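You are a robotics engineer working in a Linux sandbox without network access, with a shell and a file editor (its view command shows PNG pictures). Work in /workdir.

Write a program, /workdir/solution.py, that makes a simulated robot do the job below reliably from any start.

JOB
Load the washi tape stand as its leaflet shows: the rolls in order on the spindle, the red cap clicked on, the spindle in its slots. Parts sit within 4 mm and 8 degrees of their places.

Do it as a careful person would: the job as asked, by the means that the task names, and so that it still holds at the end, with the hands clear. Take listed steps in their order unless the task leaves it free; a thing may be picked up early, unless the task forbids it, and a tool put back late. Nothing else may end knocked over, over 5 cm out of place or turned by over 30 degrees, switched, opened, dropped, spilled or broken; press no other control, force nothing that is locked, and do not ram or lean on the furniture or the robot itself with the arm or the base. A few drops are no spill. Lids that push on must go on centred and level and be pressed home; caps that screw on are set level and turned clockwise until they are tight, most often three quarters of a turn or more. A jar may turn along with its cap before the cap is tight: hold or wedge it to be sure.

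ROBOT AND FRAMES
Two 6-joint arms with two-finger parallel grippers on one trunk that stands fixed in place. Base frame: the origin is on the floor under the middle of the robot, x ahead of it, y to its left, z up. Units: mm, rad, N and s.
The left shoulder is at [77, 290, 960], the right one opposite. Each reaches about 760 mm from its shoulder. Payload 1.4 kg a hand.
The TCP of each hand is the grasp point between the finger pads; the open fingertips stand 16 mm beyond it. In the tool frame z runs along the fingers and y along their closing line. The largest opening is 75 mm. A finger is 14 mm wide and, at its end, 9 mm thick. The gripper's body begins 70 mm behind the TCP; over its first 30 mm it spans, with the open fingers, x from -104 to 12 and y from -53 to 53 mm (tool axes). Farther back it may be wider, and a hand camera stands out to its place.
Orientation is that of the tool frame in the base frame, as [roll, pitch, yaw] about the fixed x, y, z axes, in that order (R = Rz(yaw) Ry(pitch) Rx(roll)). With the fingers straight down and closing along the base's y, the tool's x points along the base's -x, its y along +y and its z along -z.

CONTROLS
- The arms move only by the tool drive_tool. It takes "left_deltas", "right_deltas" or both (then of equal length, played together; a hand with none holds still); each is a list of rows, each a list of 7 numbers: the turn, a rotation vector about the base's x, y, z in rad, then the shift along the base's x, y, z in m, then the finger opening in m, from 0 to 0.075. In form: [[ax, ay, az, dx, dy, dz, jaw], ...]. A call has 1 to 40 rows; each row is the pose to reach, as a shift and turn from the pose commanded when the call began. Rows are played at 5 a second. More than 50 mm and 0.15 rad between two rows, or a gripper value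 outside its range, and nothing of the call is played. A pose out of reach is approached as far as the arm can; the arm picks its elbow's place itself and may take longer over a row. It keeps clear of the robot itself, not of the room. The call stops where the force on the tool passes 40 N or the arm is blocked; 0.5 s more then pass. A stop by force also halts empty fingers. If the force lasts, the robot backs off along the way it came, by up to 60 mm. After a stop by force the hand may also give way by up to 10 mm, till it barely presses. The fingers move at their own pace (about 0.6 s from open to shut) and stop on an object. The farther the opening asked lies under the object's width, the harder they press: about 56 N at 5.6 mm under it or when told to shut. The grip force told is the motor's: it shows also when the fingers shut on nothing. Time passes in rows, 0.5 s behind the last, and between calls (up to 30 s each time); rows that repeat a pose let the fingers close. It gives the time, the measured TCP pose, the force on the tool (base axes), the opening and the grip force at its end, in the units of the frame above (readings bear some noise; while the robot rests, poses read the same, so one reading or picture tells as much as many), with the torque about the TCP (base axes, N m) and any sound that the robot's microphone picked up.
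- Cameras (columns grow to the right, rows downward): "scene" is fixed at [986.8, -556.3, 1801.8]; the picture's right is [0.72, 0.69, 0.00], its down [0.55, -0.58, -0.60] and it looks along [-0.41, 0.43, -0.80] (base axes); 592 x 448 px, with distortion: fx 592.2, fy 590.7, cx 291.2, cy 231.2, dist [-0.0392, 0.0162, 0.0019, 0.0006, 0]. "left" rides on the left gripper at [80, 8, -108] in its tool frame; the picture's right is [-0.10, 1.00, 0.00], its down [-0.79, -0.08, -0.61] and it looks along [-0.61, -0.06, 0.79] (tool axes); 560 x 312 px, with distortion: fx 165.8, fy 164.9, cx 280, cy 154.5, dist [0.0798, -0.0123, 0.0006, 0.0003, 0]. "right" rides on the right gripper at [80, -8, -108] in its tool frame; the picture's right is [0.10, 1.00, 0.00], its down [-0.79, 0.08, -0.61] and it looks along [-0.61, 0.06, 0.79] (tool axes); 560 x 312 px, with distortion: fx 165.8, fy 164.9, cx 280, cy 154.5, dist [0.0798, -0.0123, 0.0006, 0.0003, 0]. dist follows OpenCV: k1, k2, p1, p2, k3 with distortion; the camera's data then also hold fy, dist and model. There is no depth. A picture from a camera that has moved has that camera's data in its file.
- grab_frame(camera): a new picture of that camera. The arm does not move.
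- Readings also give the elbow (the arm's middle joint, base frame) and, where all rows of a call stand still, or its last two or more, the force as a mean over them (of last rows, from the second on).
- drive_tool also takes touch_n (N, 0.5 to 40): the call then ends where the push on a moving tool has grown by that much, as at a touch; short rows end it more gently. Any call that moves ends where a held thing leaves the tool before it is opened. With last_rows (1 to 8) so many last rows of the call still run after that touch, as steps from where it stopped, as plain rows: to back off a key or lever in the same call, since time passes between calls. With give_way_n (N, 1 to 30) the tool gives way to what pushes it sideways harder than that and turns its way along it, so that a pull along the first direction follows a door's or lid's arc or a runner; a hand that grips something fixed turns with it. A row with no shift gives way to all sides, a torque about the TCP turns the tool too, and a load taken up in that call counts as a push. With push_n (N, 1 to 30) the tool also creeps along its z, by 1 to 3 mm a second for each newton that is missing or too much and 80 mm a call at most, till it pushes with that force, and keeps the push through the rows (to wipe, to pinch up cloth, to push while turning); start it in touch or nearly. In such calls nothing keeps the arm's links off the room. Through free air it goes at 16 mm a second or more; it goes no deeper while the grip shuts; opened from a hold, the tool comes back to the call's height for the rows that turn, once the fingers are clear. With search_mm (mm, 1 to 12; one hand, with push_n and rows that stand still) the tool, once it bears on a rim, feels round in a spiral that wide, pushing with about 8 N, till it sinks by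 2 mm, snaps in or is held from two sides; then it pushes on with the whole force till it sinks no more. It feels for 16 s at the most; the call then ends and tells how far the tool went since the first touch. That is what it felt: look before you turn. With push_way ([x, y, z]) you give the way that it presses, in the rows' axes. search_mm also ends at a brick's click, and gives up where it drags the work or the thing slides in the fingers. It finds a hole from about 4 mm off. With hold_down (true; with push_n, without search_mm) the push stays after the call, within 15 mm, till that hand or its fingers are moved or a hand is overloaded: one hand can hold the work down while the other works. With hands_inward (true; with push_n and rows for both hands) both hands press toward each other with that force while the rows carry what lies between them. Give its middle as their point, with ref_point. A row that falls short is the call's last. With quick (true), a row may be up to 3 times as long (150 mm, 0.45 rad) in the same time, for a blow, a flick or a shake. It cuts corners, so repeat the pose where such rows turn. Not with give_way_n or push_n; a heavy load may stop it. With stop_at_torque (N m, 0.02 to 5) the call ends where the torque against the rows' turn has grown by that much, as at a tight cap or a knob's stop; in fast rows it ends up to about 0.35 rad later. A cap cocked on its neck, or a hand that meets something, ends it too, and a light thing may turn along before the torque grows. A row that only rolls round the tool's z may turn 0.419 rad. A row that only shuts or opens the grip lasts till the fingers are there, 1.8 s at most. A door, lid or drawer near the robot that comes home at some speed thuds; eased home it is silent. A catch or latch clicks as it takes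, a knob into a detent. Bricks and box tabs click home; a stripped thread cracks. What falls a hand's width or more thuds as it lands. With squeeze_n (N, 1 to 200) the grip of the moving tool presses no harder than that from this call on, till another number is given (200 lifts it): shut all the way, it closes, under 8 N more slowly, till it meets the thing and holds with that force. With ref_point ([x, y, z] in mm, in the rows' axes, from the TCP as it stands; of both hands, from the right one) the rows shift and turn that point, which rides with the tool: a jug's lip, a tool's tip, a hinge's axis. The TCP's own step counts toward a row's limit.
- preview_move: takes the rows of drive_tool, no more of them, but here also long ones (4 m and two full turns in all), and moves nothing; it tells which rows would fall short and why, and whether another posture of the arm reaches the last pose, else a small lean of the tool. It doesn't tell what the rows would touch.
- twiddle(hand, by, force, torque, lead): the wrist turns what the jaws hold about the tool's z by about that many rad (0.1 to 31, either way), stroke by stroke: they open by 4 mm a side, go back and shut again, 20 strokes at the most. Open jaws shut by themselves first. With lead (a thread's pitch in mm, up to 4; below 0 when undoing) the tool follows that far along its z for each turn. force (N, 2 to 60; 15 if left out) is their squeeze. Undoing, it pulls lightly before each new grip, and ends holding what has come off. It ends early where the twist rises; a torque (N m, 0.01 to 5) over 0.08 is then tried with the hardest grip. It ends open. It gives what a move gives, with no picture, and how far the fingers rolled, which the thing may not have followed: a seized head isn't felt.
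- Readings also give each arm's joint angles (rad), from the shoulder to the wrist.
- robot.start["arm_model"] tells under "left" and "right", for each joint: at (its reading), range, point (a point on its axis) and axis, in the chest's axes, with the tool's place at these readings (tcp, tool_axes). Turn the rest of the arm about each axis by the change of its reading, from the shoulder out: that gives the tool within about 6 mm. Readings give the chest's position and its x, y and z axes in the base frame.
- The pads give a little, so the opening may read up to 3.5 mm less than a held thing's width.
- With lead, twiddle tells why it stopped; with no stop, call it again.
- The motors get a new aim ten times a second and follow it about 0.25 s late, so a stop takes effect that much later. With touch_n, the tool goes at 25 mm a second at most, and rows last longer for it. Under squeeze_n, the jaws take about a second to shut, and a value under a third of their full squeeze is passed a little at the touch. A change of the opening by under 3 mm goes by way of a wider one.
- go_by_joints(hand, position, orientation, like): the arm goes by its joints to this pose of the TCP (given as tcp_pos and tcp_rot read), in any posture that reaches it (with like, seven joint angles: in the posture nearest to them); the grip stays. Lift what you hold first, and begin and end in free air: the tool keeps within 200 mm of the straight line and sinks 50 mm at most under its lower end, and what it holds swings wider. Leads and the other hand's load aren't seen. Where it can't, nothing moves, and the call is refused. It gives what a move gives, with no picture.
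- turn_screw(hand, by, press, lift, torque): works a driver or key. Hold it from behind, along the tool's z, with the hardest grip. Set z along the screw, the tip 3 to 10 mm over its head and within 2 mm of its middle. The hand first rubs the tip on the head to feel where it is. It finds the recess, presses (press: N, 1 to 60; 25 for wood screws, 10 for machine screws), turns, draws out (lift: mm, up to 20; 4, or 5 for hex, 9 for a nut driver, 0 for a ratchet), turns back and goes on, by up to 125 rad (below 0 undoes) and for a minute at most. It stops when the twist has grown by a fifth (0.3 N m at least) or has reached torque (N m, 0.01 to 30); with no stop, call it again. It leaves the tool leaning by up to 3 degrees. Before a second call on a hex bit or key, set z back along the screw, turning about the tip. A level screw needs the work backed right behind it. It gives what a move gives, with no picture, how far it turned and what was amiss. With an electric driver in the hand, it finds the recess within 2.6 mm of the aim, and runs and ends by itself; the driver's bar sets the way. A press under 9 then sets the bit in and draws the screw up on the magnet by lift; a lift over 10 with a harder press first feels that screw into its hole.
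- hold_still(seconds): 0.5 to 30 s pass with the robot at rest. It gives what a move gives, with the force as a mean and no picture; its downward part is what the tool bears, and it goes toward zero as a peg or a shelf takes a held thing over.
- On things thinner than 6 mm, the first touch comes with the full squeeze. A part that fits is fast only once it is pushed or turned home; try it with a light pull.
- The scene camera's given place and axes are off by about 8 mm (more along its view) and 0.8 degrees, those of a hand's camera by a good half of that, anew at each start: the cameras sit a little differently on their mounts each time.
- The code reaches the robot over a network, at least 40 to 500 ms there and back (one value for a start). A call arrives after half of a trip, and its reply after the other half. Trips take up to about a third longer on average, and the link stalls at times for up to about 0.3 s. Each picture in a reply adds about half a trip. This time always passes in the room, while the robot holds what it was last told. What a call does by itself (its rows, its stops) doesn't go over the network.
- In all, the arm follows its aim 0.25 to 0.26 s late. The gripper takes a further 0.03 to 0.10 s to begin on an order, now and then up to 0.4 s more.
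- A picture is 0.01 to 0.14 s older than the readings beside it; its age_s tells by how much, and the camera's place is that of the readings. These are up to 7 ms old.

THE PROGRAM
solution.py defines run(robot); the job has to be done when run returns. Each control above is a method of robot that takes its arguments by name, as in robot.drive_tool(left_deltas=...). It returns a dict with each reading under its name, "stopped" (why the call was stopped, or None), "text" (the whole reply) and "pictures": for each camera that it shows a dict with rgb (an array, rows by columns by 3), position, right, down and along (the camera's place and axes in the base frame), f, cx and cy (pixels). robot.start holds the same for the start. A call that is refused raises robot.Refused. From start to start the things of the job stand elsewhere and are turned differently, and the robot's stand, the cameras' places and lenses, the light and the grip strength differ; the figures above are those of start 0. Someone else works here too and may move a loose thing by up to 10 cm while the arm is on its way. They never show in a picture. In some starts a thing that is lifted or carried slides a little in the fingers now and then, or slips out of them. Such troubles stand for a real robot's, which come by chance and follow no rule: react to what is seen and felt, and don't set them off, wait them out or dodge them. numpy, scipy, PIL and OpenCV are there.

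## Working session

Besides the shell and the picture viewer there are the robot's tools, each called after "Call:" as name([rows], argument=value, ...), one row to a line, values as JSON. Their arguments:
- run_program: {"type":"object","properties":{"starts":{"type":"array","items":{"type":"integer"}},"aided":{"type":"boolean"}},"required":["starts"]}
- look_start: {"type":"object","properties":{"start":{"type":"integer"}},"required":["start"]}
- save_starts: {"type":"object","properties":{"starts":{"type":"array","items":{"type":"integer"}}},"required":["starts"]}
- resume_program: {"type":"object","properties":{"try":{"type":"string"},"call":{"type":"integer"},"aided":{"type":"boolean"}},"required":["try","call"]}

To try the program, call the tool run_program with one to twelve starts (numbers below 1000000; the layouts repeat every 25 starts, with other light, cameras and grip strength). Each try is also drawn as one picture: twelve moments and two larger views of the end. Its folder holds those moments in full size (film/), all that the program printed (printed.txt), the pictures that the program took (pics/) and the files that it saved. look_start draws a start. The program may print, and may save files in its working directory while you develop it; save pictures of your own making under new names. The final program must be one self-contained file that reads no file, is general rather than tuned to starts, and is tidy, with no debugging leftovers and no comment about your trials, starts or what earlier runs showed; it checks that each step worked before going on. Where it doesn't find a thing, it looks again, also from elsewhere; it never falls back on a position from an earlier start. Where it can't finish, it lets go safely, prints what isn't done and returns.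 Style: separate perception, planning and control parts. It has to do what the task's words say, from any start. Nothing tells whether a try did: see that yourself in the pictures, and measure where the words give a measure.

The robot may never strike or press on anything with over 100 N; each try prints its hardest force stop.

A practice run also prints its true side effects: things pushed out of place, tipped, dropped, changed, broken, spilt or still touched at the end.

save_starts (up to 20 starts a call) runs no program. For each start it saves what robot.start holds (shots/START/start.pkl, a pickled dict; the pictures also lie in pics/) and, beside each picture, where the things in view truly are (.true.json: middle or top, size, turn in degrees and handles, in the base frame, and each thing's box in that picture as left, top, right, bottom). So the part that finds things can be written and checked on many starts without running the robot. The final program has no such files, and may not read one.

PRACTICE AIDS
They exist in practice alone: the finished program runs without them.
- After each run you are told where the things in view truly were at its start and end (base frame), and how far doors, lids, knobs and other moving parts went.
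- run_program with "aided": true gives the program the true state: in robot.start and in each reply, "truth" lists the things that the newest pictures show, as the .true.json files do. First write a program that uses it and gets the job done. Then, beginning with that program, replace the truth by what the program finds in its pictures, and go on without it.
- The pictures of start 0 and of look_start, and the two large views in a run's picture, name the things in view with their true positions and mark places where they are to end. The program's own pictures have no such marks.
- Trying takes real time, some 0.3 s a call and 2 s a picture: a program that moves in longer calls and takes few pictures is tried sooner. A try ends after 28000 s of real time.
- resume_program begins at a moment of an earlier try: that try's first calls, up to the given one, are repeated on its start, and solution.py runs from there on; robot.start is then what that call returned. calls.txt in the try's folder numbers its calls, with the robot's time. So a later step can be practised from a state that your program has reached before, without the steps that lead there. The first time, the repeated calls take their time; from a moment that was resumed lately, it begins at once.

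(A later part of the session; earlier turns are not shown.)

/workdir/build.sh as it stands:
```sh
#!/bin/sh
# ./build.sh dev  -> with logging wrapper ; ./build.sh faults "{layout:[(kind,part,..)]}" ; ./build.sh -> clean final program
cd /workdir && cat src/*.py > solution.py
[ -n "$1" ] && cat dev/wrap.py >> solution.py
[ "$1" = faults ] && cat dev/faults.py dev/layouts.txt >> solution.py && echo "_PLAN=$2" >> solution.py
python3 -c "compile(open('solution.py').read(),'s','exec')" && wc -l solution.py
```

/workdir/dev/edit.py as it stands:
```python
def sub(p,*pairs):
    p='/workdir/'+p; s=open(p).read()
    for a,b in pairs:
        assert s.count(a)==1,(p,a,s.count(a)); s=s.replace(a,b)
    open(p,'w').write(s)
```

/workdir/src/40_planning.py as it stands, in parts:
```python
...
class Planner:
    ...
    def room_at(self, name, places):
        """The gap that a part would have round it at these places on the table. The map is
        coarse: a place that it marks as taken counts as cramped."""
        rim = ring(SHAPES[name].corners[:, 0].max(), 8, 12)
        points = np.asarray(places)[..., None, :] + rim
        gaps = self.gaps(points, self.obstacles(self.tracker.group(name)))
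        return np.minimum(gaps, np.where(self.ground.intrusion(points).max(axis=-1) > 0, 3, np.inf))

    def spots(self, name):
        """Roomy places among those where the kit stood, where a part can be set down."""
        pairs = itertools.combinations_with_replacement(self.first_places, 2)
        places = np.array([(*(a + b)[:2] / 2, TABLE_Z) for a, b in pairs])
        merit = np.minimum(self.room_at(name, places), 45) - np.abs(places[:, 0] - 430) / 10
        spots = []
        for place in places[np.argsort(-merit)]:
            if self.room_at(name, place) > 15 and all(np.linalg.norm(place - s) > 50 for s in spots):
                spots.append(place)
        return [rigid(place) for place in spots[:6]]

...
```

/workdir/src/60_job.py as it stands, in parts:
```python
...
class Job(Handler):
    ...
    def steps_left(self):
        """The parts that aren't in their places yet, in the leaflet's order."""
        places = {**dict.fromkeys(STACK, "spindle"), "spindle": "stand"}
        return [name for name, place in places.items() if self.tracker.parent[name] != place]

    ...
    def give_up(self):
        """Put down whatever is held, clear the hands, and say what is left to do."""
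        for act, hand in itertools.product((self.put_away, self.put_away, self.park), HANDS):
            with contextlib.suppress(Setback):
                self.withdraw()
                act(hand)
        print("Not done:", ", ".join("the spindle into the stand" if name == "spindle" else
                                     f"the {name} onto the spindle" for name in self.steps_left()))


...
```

```bash
cd /workdir; ls shots | head -40; ls shots/3 shots/3/pics
```

```text
0
1
10
11
12
13
14
15
16
17
18
19
2
20
21
22
23
24
25
26
27
28
29
3
4
5
6
7
8
9
shots/3:
pics
start.pkl

shots/3/pics:
000_left.json
000_left.png
000_left.true.json
000_right.json
000_right.png
000_right.true.json
000_scene.json
000_scene.png
000_scene.true.json
```

```bash
cd /workdir; cat > /tmp/tidy2.py <<'EOF'
import sys; sys.path.insert(0,'dev')
from edit import sub
sub('src/40_planning.py',
 ('''            if self.room_at(name, place) > 15 and all(np.linalg.norm(place - s) > 50 for s in spots):
''','''            apart = all(np.linalg.norm(place - spot) > 50 for spot in spots)
            if apart and self.room_at(name, place) > 15:
'''))
sub('src/60_job.py',
 ('''        print("Not done:", ", ".join("the spindle into the stand" if name == "spindle" else
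                                     f"the {name} onto the spindle" for name in self.steps_left()))
''','''        left = ["the spindle into the stand" if name == "spindle" else
                f"the {name} onto the spindle" for name in self.steps_left()]
        print("Not done:", ", ".join(left) or "the last check, with the hands clear")
'''))
EOF
python3 /tmp/tidy2.py; awk 'length>100 {print FILENAME": "FNR": "length": "$0}' src/*.py; ./build.sh dev; cat dev/wrap.py dev/faults.py
```

```text
2470 solution.py


# ---- DEV WRAPPER (not part of the final program)
import pickle as _pk, time as _tm, traceback as _tb
np.set_printoptions(suppress=True, linewidth=200, precision=1)
_SH={'tape stand':'stand','tape spindle':'spindle','yellow washi tape roll':'yellow','teal washi tape roll':'teal','pink washi tape roll':'pink','blue washi tape roll':'blue','spindle cap':'cap'}
_LOG=[]; _TR=[]; _G={}
def _t(*a): _TR.append(f"[{len(_LOG)-1}] "+' '.join(str(x) for x in a))
def _pack(o):
    o=dict(o); o['pictures']={c:{**p,'rgb':cv2.imencode('.png',np.asarray(p['rgb']))[1]} for c,p in (o.get('pictures') or {}).items()}; return o
class _Robot:
    def __init__(s,r): s.r=r; s.start=r.start; s.Refused=r.Refused; _LOG.append(('start',{},_pack(r.start)))
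    def __getattr__(s,n):
        def f(**k):
            o=getattr(s.r,n)(**k); _LOG.append((n,k,_pack(o))); _G['last']=o
            if 'left_force' in o: _G['arm']=o
            odd={a:b for a,b in o.items() if not(a.startswith(('left_','right_','chest','left joints','right joints')) or a in('t','text','pictures','truth','stopped','taken','stops so far') or a.startswith('stopped in'))}
            if odd or o.get('stopped'): _t('   ODD',n,o.get('stopped'),odd)
            return o
        return f
def _wrap(cls,name,before=None,after=None):
    if not hasattr(cls,name): return
    f=getattr(cls,name)
    def g(self,*a,**k):
        if before: before(self,*a,**k)
        r=f(self,*a,**k)
        if after: after(self,r,*a,**k)
        return r
    setattr(cls,name,g)
def _miss(arm,tool):
    now=arm.tool(); return f"miss {now[:3,3]-tool[:3,3]} {np.degrees(rotvec_of(now[:3,:3]@tool[:3,:3].T))} F {_G['arm'].get(arm.hand+'_force')}"
_ST=[]
def _follow(v,r):
    _ST.append((max(j for j in range(len(_LOG)) if v.source in _LOG[j][2]['pictures']),v.source,v.tracker.snapshot(),dict(v.tracker.joints),dict(v.tracker.openings),set(v.seen)))
    tr=v.tracker; s=' '.join(f"{n[:2]}{m.quality*100:.0f}"+('' if n in v.seen else f'!{m.in_view:.1f}') for n,m in v.matches.items() if m.in_view>.05)
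    if not s: return
    T={_SH[t['name']]:t for t in _G.get('last',{}).get('truth',[]) or [] if t['name'] in _SH}
    held=[n for n in tr.parts() if tr.parent[n] in HANDS]
    for n in held:
        b='stand' if n=='spindle' else 'spindle'
        if b not in tr.parts(): continue
        mid=lambda k: carry(tr.pose(k),[0,0,SHAPES[k].middle[2]])
        s+=f" | {n}-{b} {mid(n)-mid(b)} tilt {np.degrees(angle_between(tr.pose(n)[:3,2],UP)):.0f} grip {Grip(tr.pose(tr.holder(n),n),0).tilt:.0f} {tr.pose(n,tr.holder(n))[:3,3].round()}"
        if n in T and b in T: s+=f" TRUE {np.array(T[n]['centre'])-T[b]['centre']} tilt {T[n].get('tilt')}/{T[b].get('tilt')}"
    _t('  look',v.camera[:5],s)
def _state(se,r,*a):
    tr=se.tracker; _t('SURVEY',' '.join(f"{n[:2]}{tuple(int(x) for x in carry(tr.pose(n),SHAPES[n].middle))}"+('' if tr.is_upright(n) else f'/{np.degrees(angle_between(tr.pose(n)[:3,2],UP)):.0f}') for n in tr.parts() if tr.parent[n] is None),'lost',tr.lost or '')
_wrap(View,'follow_all',after=_follow)
_wrap(View,'_retry',after=lambda v,r,f,*a,**k:_t('  retry',f,sorted(v.seen)))
_wrap(Senses,'survey',after=_state)
_wrap(Senses,'_find',after=lambda se,r,n,v:len(_LOG)>1 and _t('  find',n,r,se.tracker.pose(n)[:3,3].round(),'tilt',round(angle_between(se.tracker.pose(n)[:3,2],UP)/DEG)))
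_wrap(Arm,'settle',after=lambda a,r,tool,*x,**k:_t('  settle',_miss(a,tool)))
_wrap(Arm,'glide',after=lambda a,r,tool,*x,**k:_t('  glide',_miss(a,tool)))
_wrap(Arm,'press',after=lambda a,r,tool,f,*x,**k:_t('  press',f,_miss(a,tool),a.sounds))
_wrap(Arm,'travel',after=lambda a,r,c:_t('  travel',a.hand,len(c),a.tool()[:3,3].round(),_miss(a,a.chain.tool(c[-1]))))
_wrap(Arm,'set_jaw',after=lambda a,r,o:_t('  jaw',round(o),a.opening))
_wrap(Planner,'next_move',after=lambda p,m,n,*a,**k:_t('PLAN',n,m.action,f'{m.cost:.1f}',m.hand,m.grip and round(m.grip.tilt),p.tracker.pose(n)[:3,3].round(),'' if m.part is None else m.part[:3,3].round(),'' if m.pull is None else (m.pull.round(),Grip(m.grip.tool,0).tool[2,:3].round(2))))
_wrap(Setback,'__init__',after=lambda s,r,*a:_t('SETBACK',*a))
_real_run=run
def run(robot):
    t0=_tm.time(); c0=_tm.process_time()
    try: _real_run(_Robot(robot))
    except Exception as e:
        _t(_tb.format_exc()); print('EXC',repr(e),_tb.format_exc()[-300:])
    finally:
        print('calls',len(_LOG),'pics',sum(n=='grab_frame' for n,_,_ in _LOG),'real %.0f cpu %.0f'%(_tm.time()-t0,_tm.process_time()-c0),'t',max(o.get('t',0) for _,_,o in _LOG))
        open('trace.txt','w').write('\n'.join(_TR)+'\n'); _pk.dump(_LOG,open('log.pkl','wb')); _pk.dump([(a,b,(c[0].astype('f4'),*c[1:]),*d) for a,b,c,*d in _ST],open('states.pkl','wb'))


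# ---- FAULT INJECTION (dev only). _PLAN: spindle xy of the layout -> list of faults
def _layout(robot):
    c=[t for t in robot.start['truth'] if t['name']=='tape spindle'][0]['centre']
    return min(_LAYOUTS,key=lambda k:np.hypot(_LAYOUTS[k][0]-c[0],_LAYOUTS[k][1]-c[1]))
_TODO=[]
_travel0=Arm.travel
def _travel(arm,corners):
    load=arm.tracker.load(arm.hand)
    if _TODO and _TODO[0][0]=='drop' and _TODO[0][1]==load:
        _,_,share=_TODO.pop(0); x=share*(len(corners)-1); i=min(int(x),len(corners)-2)
        _travel0(arm,np.vstack([corners[:i+1],corners[i]+(x-i)*(corners[i+1]-corners[i])]))
        _t('FAULT drop',load,arm.tracker.pose(load)[:3,3].round())
        arm.set_jaw(arm.opening+12); arm.set_jaw(0)
        raise Stuck(arm.hand,'injected drop')
    _travel0(arm,corners)
Arm.travel=_travel
_pick0=Handler.pick
def _pick(job,name,move):
    P=job.planner
    if _TODO and _TODO[0][0]=='knock' and _TODO[0][1]==name:
        _TODO.pop(0); sp=job.tracker.pose('spindle')[:3,3]; d=unit((np.array([470,0,0])-sp)*(1,1,0)); o=P.obstacles(); best=(np.inf,)
        for hand in HANDS:
            for tilt in (20,35,50):
                tools=rigid(sp-40*d+108*UP)@SPINS@rigid(rotation=turn(-tilt*DEG*Y)@DOWN)
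                c=P.rate(hand,tools,np.full(36,50),[0],o,o)+P.rate(hand,shifted(tools,75*d),np.full(36,50),[0],[],[])
                if c.min()<best[0]: best=(c.min(),hand,tools[c.argmin()])
        _,hand,tool=best; arm=job.arms[hand]; job.park(other_hand(hand)); arm.jaw=0
        job.go(hand,shifted(tool,40*UP)); arm.glide(tool); arm.glide(shifted(tool,75*d),6); arm.rise(50); arm.set_jaw(75)
        _t('FAULT knock'); raise Setback('injected knock')
    _pick0(job,name,move)
    if _TODO and _TODO[0][0]=='turn' and _TODO[0][1]==name:
        _,_,angle,heading=_TODO.pop(0); arm=job.arms[move.hand]; tr=job.tracker
        held=tr.pose(name,arm.hand); o=P.obstacles()
        def options():
            for an in (angle,angle-15,angle-30,angle-45):
              for up in (0,20,45):
                for spot in P.spots(name)[:2]:
                  for hd in heading+np.array([0,40,-40,80,-80,120,-120,160,-160]):
                    goal=rigid(spot[:3,3]+UP*(SHAPES[name].radius+5+up),turn(hd*DEG*UP)@turn(an*DEG*Y))
                    tools=goal@rigid(-SHAPES[name].middle)@SPINS@inverse(held)
                    c=P.rate(arm.hand,tools,np.full(36,25),[70],o,o)
                    if c.min()<4: yield tools[c.argmin()],(an,up,hd,c.min())
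        tool,info=next(options(),(None,None))
        if tool is None: return _t('FAULT turn impossible')
        job.go(arm.hand,shifted(tool,30*UP)); arm.glide(tool)
        _t('FAULT turn',name,info); arm.set_jaw(arm.opening+14); arm.rise(60); arm.set_jaw(0)
        raise Stuck(arm.hand,'injected drop')
Handler.pick=_pick
_run1=run
def run(robot):
    _TODO.extend(_PLAN.get(_layout(robot),[])); _run1(robot)
```

```bash
cd /workdir; ./build.sh faults "{19:[('drop','teal',0.5)],21:[('drop','cap',0.5)],22:[('drop','pink',0.3)],23:[('drop','spindle',0.3)],24:[('drop','yellow',0.7)],0:[('drop','blue',0.5)],1:[('drop','spindle',0.6)],2:[('drop','cap',0.2)],3:[('drop','teal',0.8)],4:[('drop','pink',0.6)],5:[('drop','blue',0.9)],6:[('drop','spindle',0.1)]}"
```

```text
2524 solution.py
```

Call:
run_program(starts=[119,121,122,123,124,125,126,127,128,129,130,131], aided=true)

```text
start 119: the program ran to its end; ended at 410 s after 173 calls; force stops 0; side effects: none; picture: runs/030_start119/film.png
truly, at the start (base frame, mm): tape stand middle [353.0, -72.0, 761.0], turned 101.0 degrees; tape spindle middle [335.0, 90.0, 783.0], turned -40.0 degrees; yellow washi tape roll middle [473.0, -115.0, 737.0], turned 157.0 degrees; teal washi tape roll middle [599.0, -61.0, 742.0], turned -26.0 degrees; pink washi tape roll middle [660.0, 80.0, 737.0], turned 98.0 degrees; blue washi tape roll middle [466.0, 2.0, 740.0], turned -97.0 degrees; spindle cap middle [539.0, 73.0, 739.0], turned -94.0 degrees; tape stand leaflet middle [565.0, 320.0, 863.0], turned 4.0 degrees
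truly, at the end (base frame, mm): tape stand middle [353.0, -72.0, 761.0], turned 101.0 degrees; tape spindle middle [353.0, -74.0, 776.0], turned 11.0 degrees; yellow washi tape roll middle [358.0, -101.0, 775.0], turned -169.0 degrees; teal washi tape roll middle [355.0, -81.0, 775.0], turned 11.0 degrees; pink washi tape roll middle [351.0, -61.0, 775.0], turned 11.0 degrees; blue washi tape roll middle [347.0, -43.0, 775.0], turned 11.0 degrees; spindle cap middle [344.0, -24.0, 776.0], turned 11.0 degrees; tape stand leaflet middle [565.0, 320.0, 863.0], turned 4.0 degrees
Setback: the right arm did not get there: injected drop
Setback: the pink did not go over the spindle
Done: the rolls and the cap are on the spindle, and it lies in the stand.
calls 174 pics 73 real 922 cpu 115 t 409.1

start 121: the program ran to its end; ended at 440 s after 192 calls; force stops 0; side effects: none; picture: runs/030_start121/film.png
truly, at the start (base frame, mm): tape stand middle [543.0, -34.0, 761.0], turned 135.0 degrees; tape spindle middle [349.0, 76.0, 783.0], turned 157.0 degrees; yellow washi tape roll middle [471.0, 202.0, 737.0], turned -163.0 degrees; teal washi tape roll middle [399.0, -68.0, 742.0], turned 125.0 degrees; pink washi tape roll middle [539.0, 136.0, 737.0], turned 160.0 degrees; blue washi tape roll middle [653.0, -9.0, 740.0], turned -118.0 degrees; spindle cap middle [434.0, 59.0, 739.0], turned 123.0 degrees; tape stand leaflet middle [699.0, 208.0, 863.0], turned -45.0 degrees; carousel knob middle [636.0, -276.0, 743.0], turned -45.0 degrees
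truly, at the end (base frame, mm): tape stand middle [543.0, -34.0, 761.0], turned 135.0 degrees; tape spindle middle [542.0, -33.0, 776.0], turned 45.0 degrees; yellow washi tape roll middle [522.0, -13.0, 775.0], turned 44.0 degrees; teal washi tape roll middle [537.0, -27.0, 775.0], turned -136.0 degrees; pink washi tape roll middle [552.0, -43.0, 775.0], turned 44.0 degrees; blue washi tape roll middle [564.0, -55.0, 775.0], turned 44.0 degrees; spindle cap middle [578.0, -69.0, 776.0], turned -135.0 degrees
Setback: the left arm did not get there: injected drop
Setback: the left arm did not get there: stopped in row 39 (left hand): the held thing left the tool; the commanded pose is now the measured one
Done: the rolls and the cap are on the spindle, and it lies in the stand.
calls 193 pics 76 real 1071 cpu 185 t 440.3

start 122: the program ran to its end; ended at 530 s after 236 calls; force stops 0; side effects: none; picture: runs/030_start122/film.png
truly, at the start (base frame, mm): tape stand middle [519.0, 82.0, 761.0], turned 49.0 degrees; tape spindle middle [519.0, -80.0, 783.0], turned 33.0 degrees; yellow washi tape roll middle [373.0, 117.0, 737.0], turned -132.0 degrees; teal washi tape roll middle [417.0, 28.0, 742.0], turned -18.0 degrees; pink washi tape roll middle [408.0, 246.0, 737.0], turned 110.0 degrees; blue washi tape roll middle [314.0, 211.0, 740.0], turned 45.0 degrees; spindle cap middle [264.0, 126.0, 739.0], turned 18.0 degrees; tape stand leaflet middle [722.0, 281.0, 863.0], turned -42.0 degrees; carousel knob middle [601.0, -170.0, 743.0], turned -45.0 degrees; bearing ring middle [654.0, -230.0, 734.0], turned -45.0 degrees
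truly, at the end (base frame, mm): tape stand middle [567.0, 17.0, 761.0], turned 48.0 degrees; tape spindle middle [569.0, 19.0, 776.0], turned 138.0 degrees; yellow washi tape roll middle [587.0, 39.0, 775.0], turned -43.0 degrees; teal washi tape roll middle [573.0, 23.0, 775.0], turned 137.0 degrees; pink washi tape roll middle [559.0, 8.0, 775.0], turned -42.0 degrees; blue washi tape roll middle [548.0, -5.0, 775.0], turned 138.0 degrees; spindle cap middle [535.0, -19.0, 776.0], turned 138.0 degrees
Setback: the stand moved
Setback: the left arm did not get there: injected drop
Setback: the right arm did not get there: the fingers won't come down round the spindle
Done: the rolls and the cap are on the spindle, and it lies in the stand.
calls 237 pics 95 real 1084 cpu 161 t 530.2

start 123: the program ran to its end; ended at 431 s after 189 calls; force stops 0; side effects: none; picture: runs/030_start123/film.png
truly, at the start (base frame, mm): tape stand middle [416.0, -27.0, 761.0], turned 130.0 degrees; tape spindle middle [594.0, -15.0, 783.0], turned -93.0 degrees; yellow washi tape roll middle [608.0, 110.0, 737.0], turned 4.0 degrees; teal washi tape roll middle [509.0, -221.0, 742.0], turned -97.0 degrees; pink washi tape roll middle [529.0, 70.0, 737.0], turned 166.0 degrees; blue washi tape roll middle [545.0, -134.0, 740.0], turned -37.0 degrees; spindle cap middle [323.0, 109.0, 739.0], turned 127.0 degrees; tape stand leaflet middle [704.0, 220.0, 863.0], turned -45.0 degrees; carousel knob middle [636.0, -276.0, 743.0], turned -45.0 degrees
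truly, at the end (base frame, mm): tape stand middle [416.0, -27.0, 761.0], turned 130.0 degrees; tape spindle middle [417.0, -29.0, 776.0], turned -140.0 degrees; yellow washi tape roll middle [435.0, -51.0, 775.0], turned 40.0 degrees; teal washi tape roll middle [421.0, -34.0, 775.0], turned -140.0 degrees; pink washi tape roll middle [408.0, -19.0, 775.0], turned -140.0 degrees; blue washi tape roll middle [397.0, -5.0, 775.0], turned 40.0 degrees; spindle cap middle [384.0, 9.0, 776.0], turned 40.0 degrees
Setback: the right arm did not get there: injected drop
Done: the rolls and the cap are on the spindle, and it lies in the stand.
calls 190 pics 72 real 1025 cpu 175 t 430.7

start 124: the program ran to its end; ended at 442 s after 195 calls; force stops 0; side effects: none; picture: runs/030_start124/film.png
truly, at the start (base frame, mm): tape stand middle [427.0, 168.0, 761.0], turned -156.0 degrees; tape spindle middle [464.0, -16.0, 783.0], turned 95.0 degrees; yellow washi tape roll middle [392.0, -28.0, 737.0], turned -161.0 degrees; teal washi tape roll middle [463.0, -114.0, 742.0], turned -95.0 degrees; pink washi tape roll middle [545.0, -122.0, 737.0], turned -88.0 degrees; blue washi tape roll middle [553.0, 161.0, 740.0], turned 5.0 degrees; spindle cap middle [628.0, -83.0, 739.0], turned -124.0 degrees; bearing ring middle [400.0, -375.0, 734.0], turned -90.0 degrees; carousel knob middle [405.0, -295.0, 743.0], turned -90.0 degrees; yellow pen cup middle [420.0, -632.0, 774.0], turned -98.0 degrees; carousel foot middle [480.0, -510.0, 805.0], turned -90.0 degrees; blue pen cup middle [427.0, -735.0, 762.0], turned 5.0 degrees; carousel turntable middle [565.0, -315.0, 786.0], turned -70.0 degrees; teal pen cup middle [589.0, -638.0,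 768.0], turned 82.0 degrees
truly, at the end (base frame, mm): tape stand middle [427.0, 168.0, 761.0], turned -156.0 degrees; tape spindle middle [429.0, 168.0, 776.0], turned 114.0 degrees; yellow washi tape roll middle [455.0, 180.0, 775.0], turned -66.0 degrees; teal washi tape roll middle [436.0, 172.0, 775.0], turned -66.0 degrees; pink washi tape roll middle [417.0, 162.0, 775.0], turned 114.0 degrees; blue washi tape roll middle [401.0, 155.0, 775.0], turned 114.0 degrees; spindle cap middle [383.0, 148.0, 776.0], turned -66.0 degrees; carousel knob middle [405.0, -295.0, 743.0], turned -90.0 degrees; bearing ring middle [400.0, -375.0, 734.0], turned -90.0 degrees; carousel foot middle [480.0, -510.0, 805.0], turned -90.0 degrees; carousel turntable middle [565.0, -315.0, 786.0], turned -70.0 degrees; yellow pen cup middle [420.0, -632.0, 774.0], turned -98.0 degrees
Setback: the right arm did not get there: injected drop
Done: the rolls and the cap are on the spindle, and it lies in the stand.
calls 196 pics 73 real 906 cpu 118 t 441.4

start 125: the program ran to its end; ended at 450 s after 181 calls; force stops 0; side effects: none; picture: runs/030_start125/film.png
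truly, at the start (base frame, mm): tape stand middle [509.0, -90.0, 761.0], turned 178.0 degrees; tape spindle middle [476.0, 54.0, 783.0], turned 178.0 degrees; yellow washi tape roll middle [597.0, 11.0, 737.0], turned -17.0 degrees; teal washi tape roll middle [689.0, -110.0, 742.0], turned 11.0 degrees; pink washi tape roll middle [342.0, 104.0, 737.0], turned -126.0 degrees; blue washi tape roll middle [374.0, -152.0, 740.0], turned 57.0 degrees; spindle cap middle [367.0, -20.0, 739.0], turned 53.0 degrees; tape stand leaflet middle [588.0, 284.0, 863.0], turned -11.0 degrees
truly, at the end (base frame, mm): tape stand middle [509.0, -90.0, 761.0], turned 178.0 degrees; tape spindle middle [511.0, -90.0, 776.0], turned -91.0 degrees; yellow washi tape roll middle [539.0, -91.0, 775.0], turned 89.0 degrees; teal washi tape roll middle [517.0, -89.0, 775.0], turned -91.0 degrees; pink washi tape roll middle [497.0, -90.0, 775.0], turned 89.0 degrees; blue washi tape roll middle [479.0, -89.0, 775.0], turned -91.0 degrees; spindle cap middle [460.0, -88.0, 776.0], turned -91.0 degrees; tape stand leaflet middle [588.0, 284.0, 863.0], turned -11.0 degrees
Setback: the right arm did not get there: injected drop
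Done: the rolls and the cap are on the spindle, and it lies in the stand.
calls 182 pics 69 real 917 cpu 110 t 449.3

start 126: the program ran to its end; ended at 935 s after 230 calls; force stops 0; side effects: wt spindle on the floor; wt cap on the floor; wt yellow on the floor; wt teal on the floor; wt pink on the floor; wt blue on the floor; picture: runs/030_start126/film.png
truly, at the start (base frame, mm): tape stand middle [477.0, -5.0, 761.0], turned 13.0 degrees; tape spindle middle [453.0, 179.0, 783.0], turned 52.0 degrees; yellow washi tape roll middle [531.0, 105.0, 737.0], turned -133.0 degrees; teal washi tape roll middle [553.0, -135.0, 742.0], turned 77.0 degrees; pink washi tape roll middle [622.0, 12.0, 737.0], turned 117.0 degrees; blue washi tape roll middle [391.0, 120.0, 740.0], turned -97.0 degrees; spindle cap middle [417.0, 252.0, 739.0], turned -104.0 degrees; carousel knob middle [636.0, -205.0, 743.0], turned -45.0 degrees; tape stand leaflet middle [750.0, 290.0, 863.0], turned -30.0 degrees
truly, at the end (base frame, mm): tape stand middle [477.0, -5.0, 761.0], turned 13.0 degrees; teal washi tape roll middle [173.0, 385.0, 25.0], turned 142.0 degrees; blue washi tape roll middle [149.0, 356.0, 25.0], turned -38.0 degrees
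Setback: the blue moved
Setback: the left arm did not get there: injected drop
Setback: can't find the spindle
Setback: can't find the spindle
Setback: can't find the spindle
Not done: the spindle into the stand
calls 231 pics 108 real 1811 cpu 725 t 934.9

start 127: the program ran to its end; ended at 471 s after 232 calls; force stops 0; side effects: none; picture: runs/030_start127/film.png
truly, at the start (base frame, mm): tape stand middle [364.0, 209.0, 761.0], turned -175.0 degrees; tape spindle middle [559.0, 161.0, 783.0], turned 142.0 degrees; yellow washi tape roll middle [348.0, -184.0, 737.0], turned 150.0 degrees; teal washi tape roll middle [358.0, -55.0, 742.0], turned 25.0 degrees; pink washi tape roll middle [357.0, 48.0, 737.0], turned -42.0 degrees; blue washi tape roll middle [476.0, 48.0, 740.0], turned -165.0 degrees; spindle cap middle [417.0, 123.0, 739.0], turned 156.0 degrees; carousel knob middle [355.0, -245.0, 743.0], turned -90.0 degrees; bearing ring middle [350.0, -325.0, 734.0], turned -90.0 degrees; carousel turntable middle [515.0, -265.0, 786.0], turned -70.0 degrees
truly, at the end (base frame, mm): tape stand middle [364.0, 209.0, 761.0], turned -175.0 degrees; tape spindle middle [367.0, 210.0, 776.0], turned -85.0 degrees; yellow washi tape roll middle [395.0, 212.0, 775.0], turned -85.0 degrees; teal washi tape roll middle [374.0, 211.0, 775.0], turned -80.0 degrees; pink washi tape roll middle [353.0, 209.0, 775.0], turned 95.0 degrees; blue washi tape roll middle [336.0, 207.0, 775.0], turned -85.0 degrees; spindle cap middle [317.0, 205.0, 776.0], turned -85.0 degrees; bearing ring middle [350.0, -325.0, 734.0], turned -90.0 degrees; carousel knob middle [355.0, -245.0, 743.0], turned -90.0 degrees; carousel foot middle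 [430.0, -460.0, 805.0], turned -90.0 degrees; carousel turntable middle [515.0, -265.0, 786.0], turned -70.0 degrees; yellow pen cup middle [370.0, -582.0, 774.0], turned -98.0 degrees
Setback: the yellow moved
Setback: the left arm did not get there: injected drop
Setback: the left arm did not get there: the fingers won't come down round the spindle
Done: the rolls and the cap are on the spindle, and it lies in the stand.
calls 233 pics 88 real 987 cpu 136 t 470.7

start 128: the program ran to its end; ended at 394 s after 168 calls; force stops 0; side effects: none; picture: runs/030_start128/film.png
truly, at the start (base frame, mm): tape stand middle [525.0, 16.0, 761.0], turned -44.0 degrees; tape spindle middle [502.0, 186.0, 783.0], turned -69.0 degrees; yellow washi tape roll middle [405.0, 209.0, 737.0], turned -1.0 degrees; teal washi tape roll middle [383.0, 41.0, 742.0], turned 175.0 degrees; pink washi tape roll middle [326.0, 107.0, 737.0], turned 78.0 degrees; blue washi tape roll middle [261.0, 186.0, 740.0], turned 77.0 degrees; spindle cap middle [341.0, 260.0, 739.0], turned -136.0 degrees; carousel knob middle [601.0, -170.0, 743.0], turned -45.0 degrees; bearing ring middle [654.0, -230.0, 734.0], turned -45.0 degrees; tape stand leaflet middle [653.0, 333.0, 863.0], turned -45.0 degrees
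truly, at the end (base frame, mm): tape stand middle [525.0, 16.0, 761.0], turned -44.0 degrees; tape spindle middle [527.0, 14.0, 776.0], turned 46.0 degrees; yellow washi tape roll middle [547.0, -6.0, 775.0], turned 46.0 degrees; teal washi tape roll middle [532.0, 9.0, 775.0], turned 46.0 degrees; pink washi tape roll middle [517.0, 23.0, 775.0], turned -134.0 degrees; blue washi tape roll middle [505.0, 36.0, 775.0], turned -134.0 degrees; spindle cap middle [491.0, 49.0, 776.0], turned -134.0 degrees; tape stand leaflet middle [653.0, 333.0, 863.0], turned -45.0 degrees
Setback: the yellow moved
Setback: the left arm did not get there: stopped in row 13 (left hand): the held thing left the tool; the commanded pose is now the measured one
Done: the rolls and the cap are on the spindle, and it lies in the stand.
calls 169 pics 69 real 853 cpu 108 t 392.9

start 129: the program ran to its end; ended at 444 s after 208 calls; force stops 0; side effects: none; picture: runs/030_start129/film.png
truly, at the start (base frame, mm): tape stand middle [457.0, 90.0, 761.0], turned -15.0 degrees; tape spindle middle [527.0, -164.0, 783.0], turned -155.0 degrees; yellow washi tape roll middle [600.0, 108.0, 737.0], turned 124.0 degrees; teal washi tape roll middle [384.0, -92.0, 742.0], turned 145.0 degrees; pink washi tape roll middle [573.0, -101.0, 737.0], turned 167.0 degrees; blue washi tape roll middle [329.0, 51.0, 740.0], turned 40.0 degrees; spindle cap middle [407.0, 215.0, 739.0], turned 123.0 degrees; tape stand leaflet middle [717.0, 225.0, 863.0], turned -42.0 degrees; carousel knob middle [636.0, -276.0, 743.0], turned -45.0 degrees
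truly, at the end (base frame, mm): tape stand middle [457.0, 90.0, 761.0], turned -15.0 degrees; tape spindle middle [461.0, 89.0, 776.0], turned 76.0 degrees; yellow washi tape roll middle [487.0, 82.0, 775.0], turned -104.0 degrees; teal washi tape roll middle [467.0, 87.0, 775.0], turned -105.0 degrees; pink washi tape roll middle [447.0, 92.0, 775.0], turned -104.0 degrees; blue washi tape roll middle [430.0, 97.0, 775.0], turned -104.0 degrees; spindle cap middle [412.0, 101.0, 776.0], turned -104.0 degrees
Setback: the right arm did not get there: injected drop
Done: the rolls and the cap are on the spindle, and it lies in the stand.
calls 209 pics 83 real 952 cpu 138 t 443.4

start 130: the program ran to its end; ended at 665 s after 310 calls; force stops 0; side effects: none; picture: runs/030_start130/film.png
truly, at the start (base frame, mm): tape stand middle [464.0, 260.0, 761.0], turned 147.0 degrees; tape spindle middle [495.0, -61.0, 783.0], turned -127.0 degrees; yellow washi tape roll middle [475.0, 43.0, 737.0], turned 77.0 degrees; teal washi tape roll middle [564.0, 11.0, 742.0], turned -162.0 degrees; pink washi tape roll middle [675.0, 63.0, 737.0], turned 100.0 degrees; blue washi tape roll middle [565.0, 143.0, 740.0], turned -109.0 degrees; spindle cap middle [393.0, 17.0, 739.0], turned -104.0 degrees; tape stand leaflet middle [708.0, 295.0, 863.0], turned -50.0 degrees
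truly, at the end (base frame, mm): tape stand middle [464.0, 260.0, 761.0], turned 147.0 degrees; tape spindle middle [466.0, 258.0, 776.0], turned 57.0 degrees; yellow washi tape roll middle [489.0, 243.0, 775.0], turned -123.0 degrees; teal washi tape roll middle [471.0, 255.0, 775.0], turned -123.0 degrees; pink washi tape roll middle [454.0, 266.0, 775.0], turned -123.0 degrees; blue washi tape roll middle [439.0, 275.0, 775.0], turned 57.0 degrees; spindle cap middle [424.0, 286.0, 776.0], turned 57.0 degrees
Setback: the right arm did not get there: stopped in row 10 (right hand): the held thing left the tool; the commanded pose is now the measured one
Setback: the right arm did not get there: stopped in row 6 (right hand): the held thing left the tool; the commanded pose is now the measured one
Setback: the pink did not go over the spindle
Setback: the pink did not go over the spindle
Setback: the left arm did not get there: injected drop
Setback: the cap moved
Setback: the right arm did not get there: stopped in row 15 (right hand): the held thing left the tool; the commanded pose is now the measured one
Done: the rolls and the cap are on the spindle, and it lies in the stand.
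calls 311 pics 117 real 1280 cpu 182 t 664.2

start 131: the program ran to its end; ended at 472 s after 181 calls; force stops 0; side effects: none; picture: runs/030_start131/film.png
truly, at the start (base frame, mm): tape stand middle [474.0, 72.0, 761.0], turned -179.0 degrees; tape spindle middle [372.0, 4.0, 783.0], turned -87.0 degrees; yellow washi tape roll middle [632.0, 76.0, 737.0], turned -52.0 degrees; teal washi tape roll middle [519.0, -102.0, 742.0], turned 122.0 degrees; pink washi tape roll middle [577.0, 134.0, 737.0], turned 49.0 degrees; blue washi tape roll middle [511.0, 206.0, 740.0], turned 139.0 degrees; spindle cap middle [316.0, 218.0, 739.0], turned -36.0 degrees; carousel knob middle [601.0, -170.0, 743.0], turned -45.0 degrees; tape stand leaflet middle [703.0, 310.0, 863.0], turned -51.0 degrees; bearing ring middle [654.0, -230.0, 734.0], turned -45.0 degrees
truly, at the end (base frame, mm): tape stand middle [474.0, 72.0, 761.0], turned -179.0 degrees; tape spindle middle [477.0, 72.0, 776.0], turned -89.0 degrees; yellow washi tape roll middle [505.0, 72.0, 775.0], turned -89.0 degrees; teal washi tape roll middle [484.0, 72.0, 775.0], turned 91.0 degrees; pink washi tape roll middle [463.0, 71.0, 775.0], turned -89.0 degrees; blue washi tape roll middle [446.0, 72.0, 775.0], turned 91.0 degrees; spindle cap middle [427.0, 71.0, 776.0], turned -89.0 degrees
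Setback: the left arm did not get there: injected drop
Done: the rolls and the cap are on the spindle, and it lies in the stand.
calls 182 pics 69 real 1104 cpu 175 t 471.1
```

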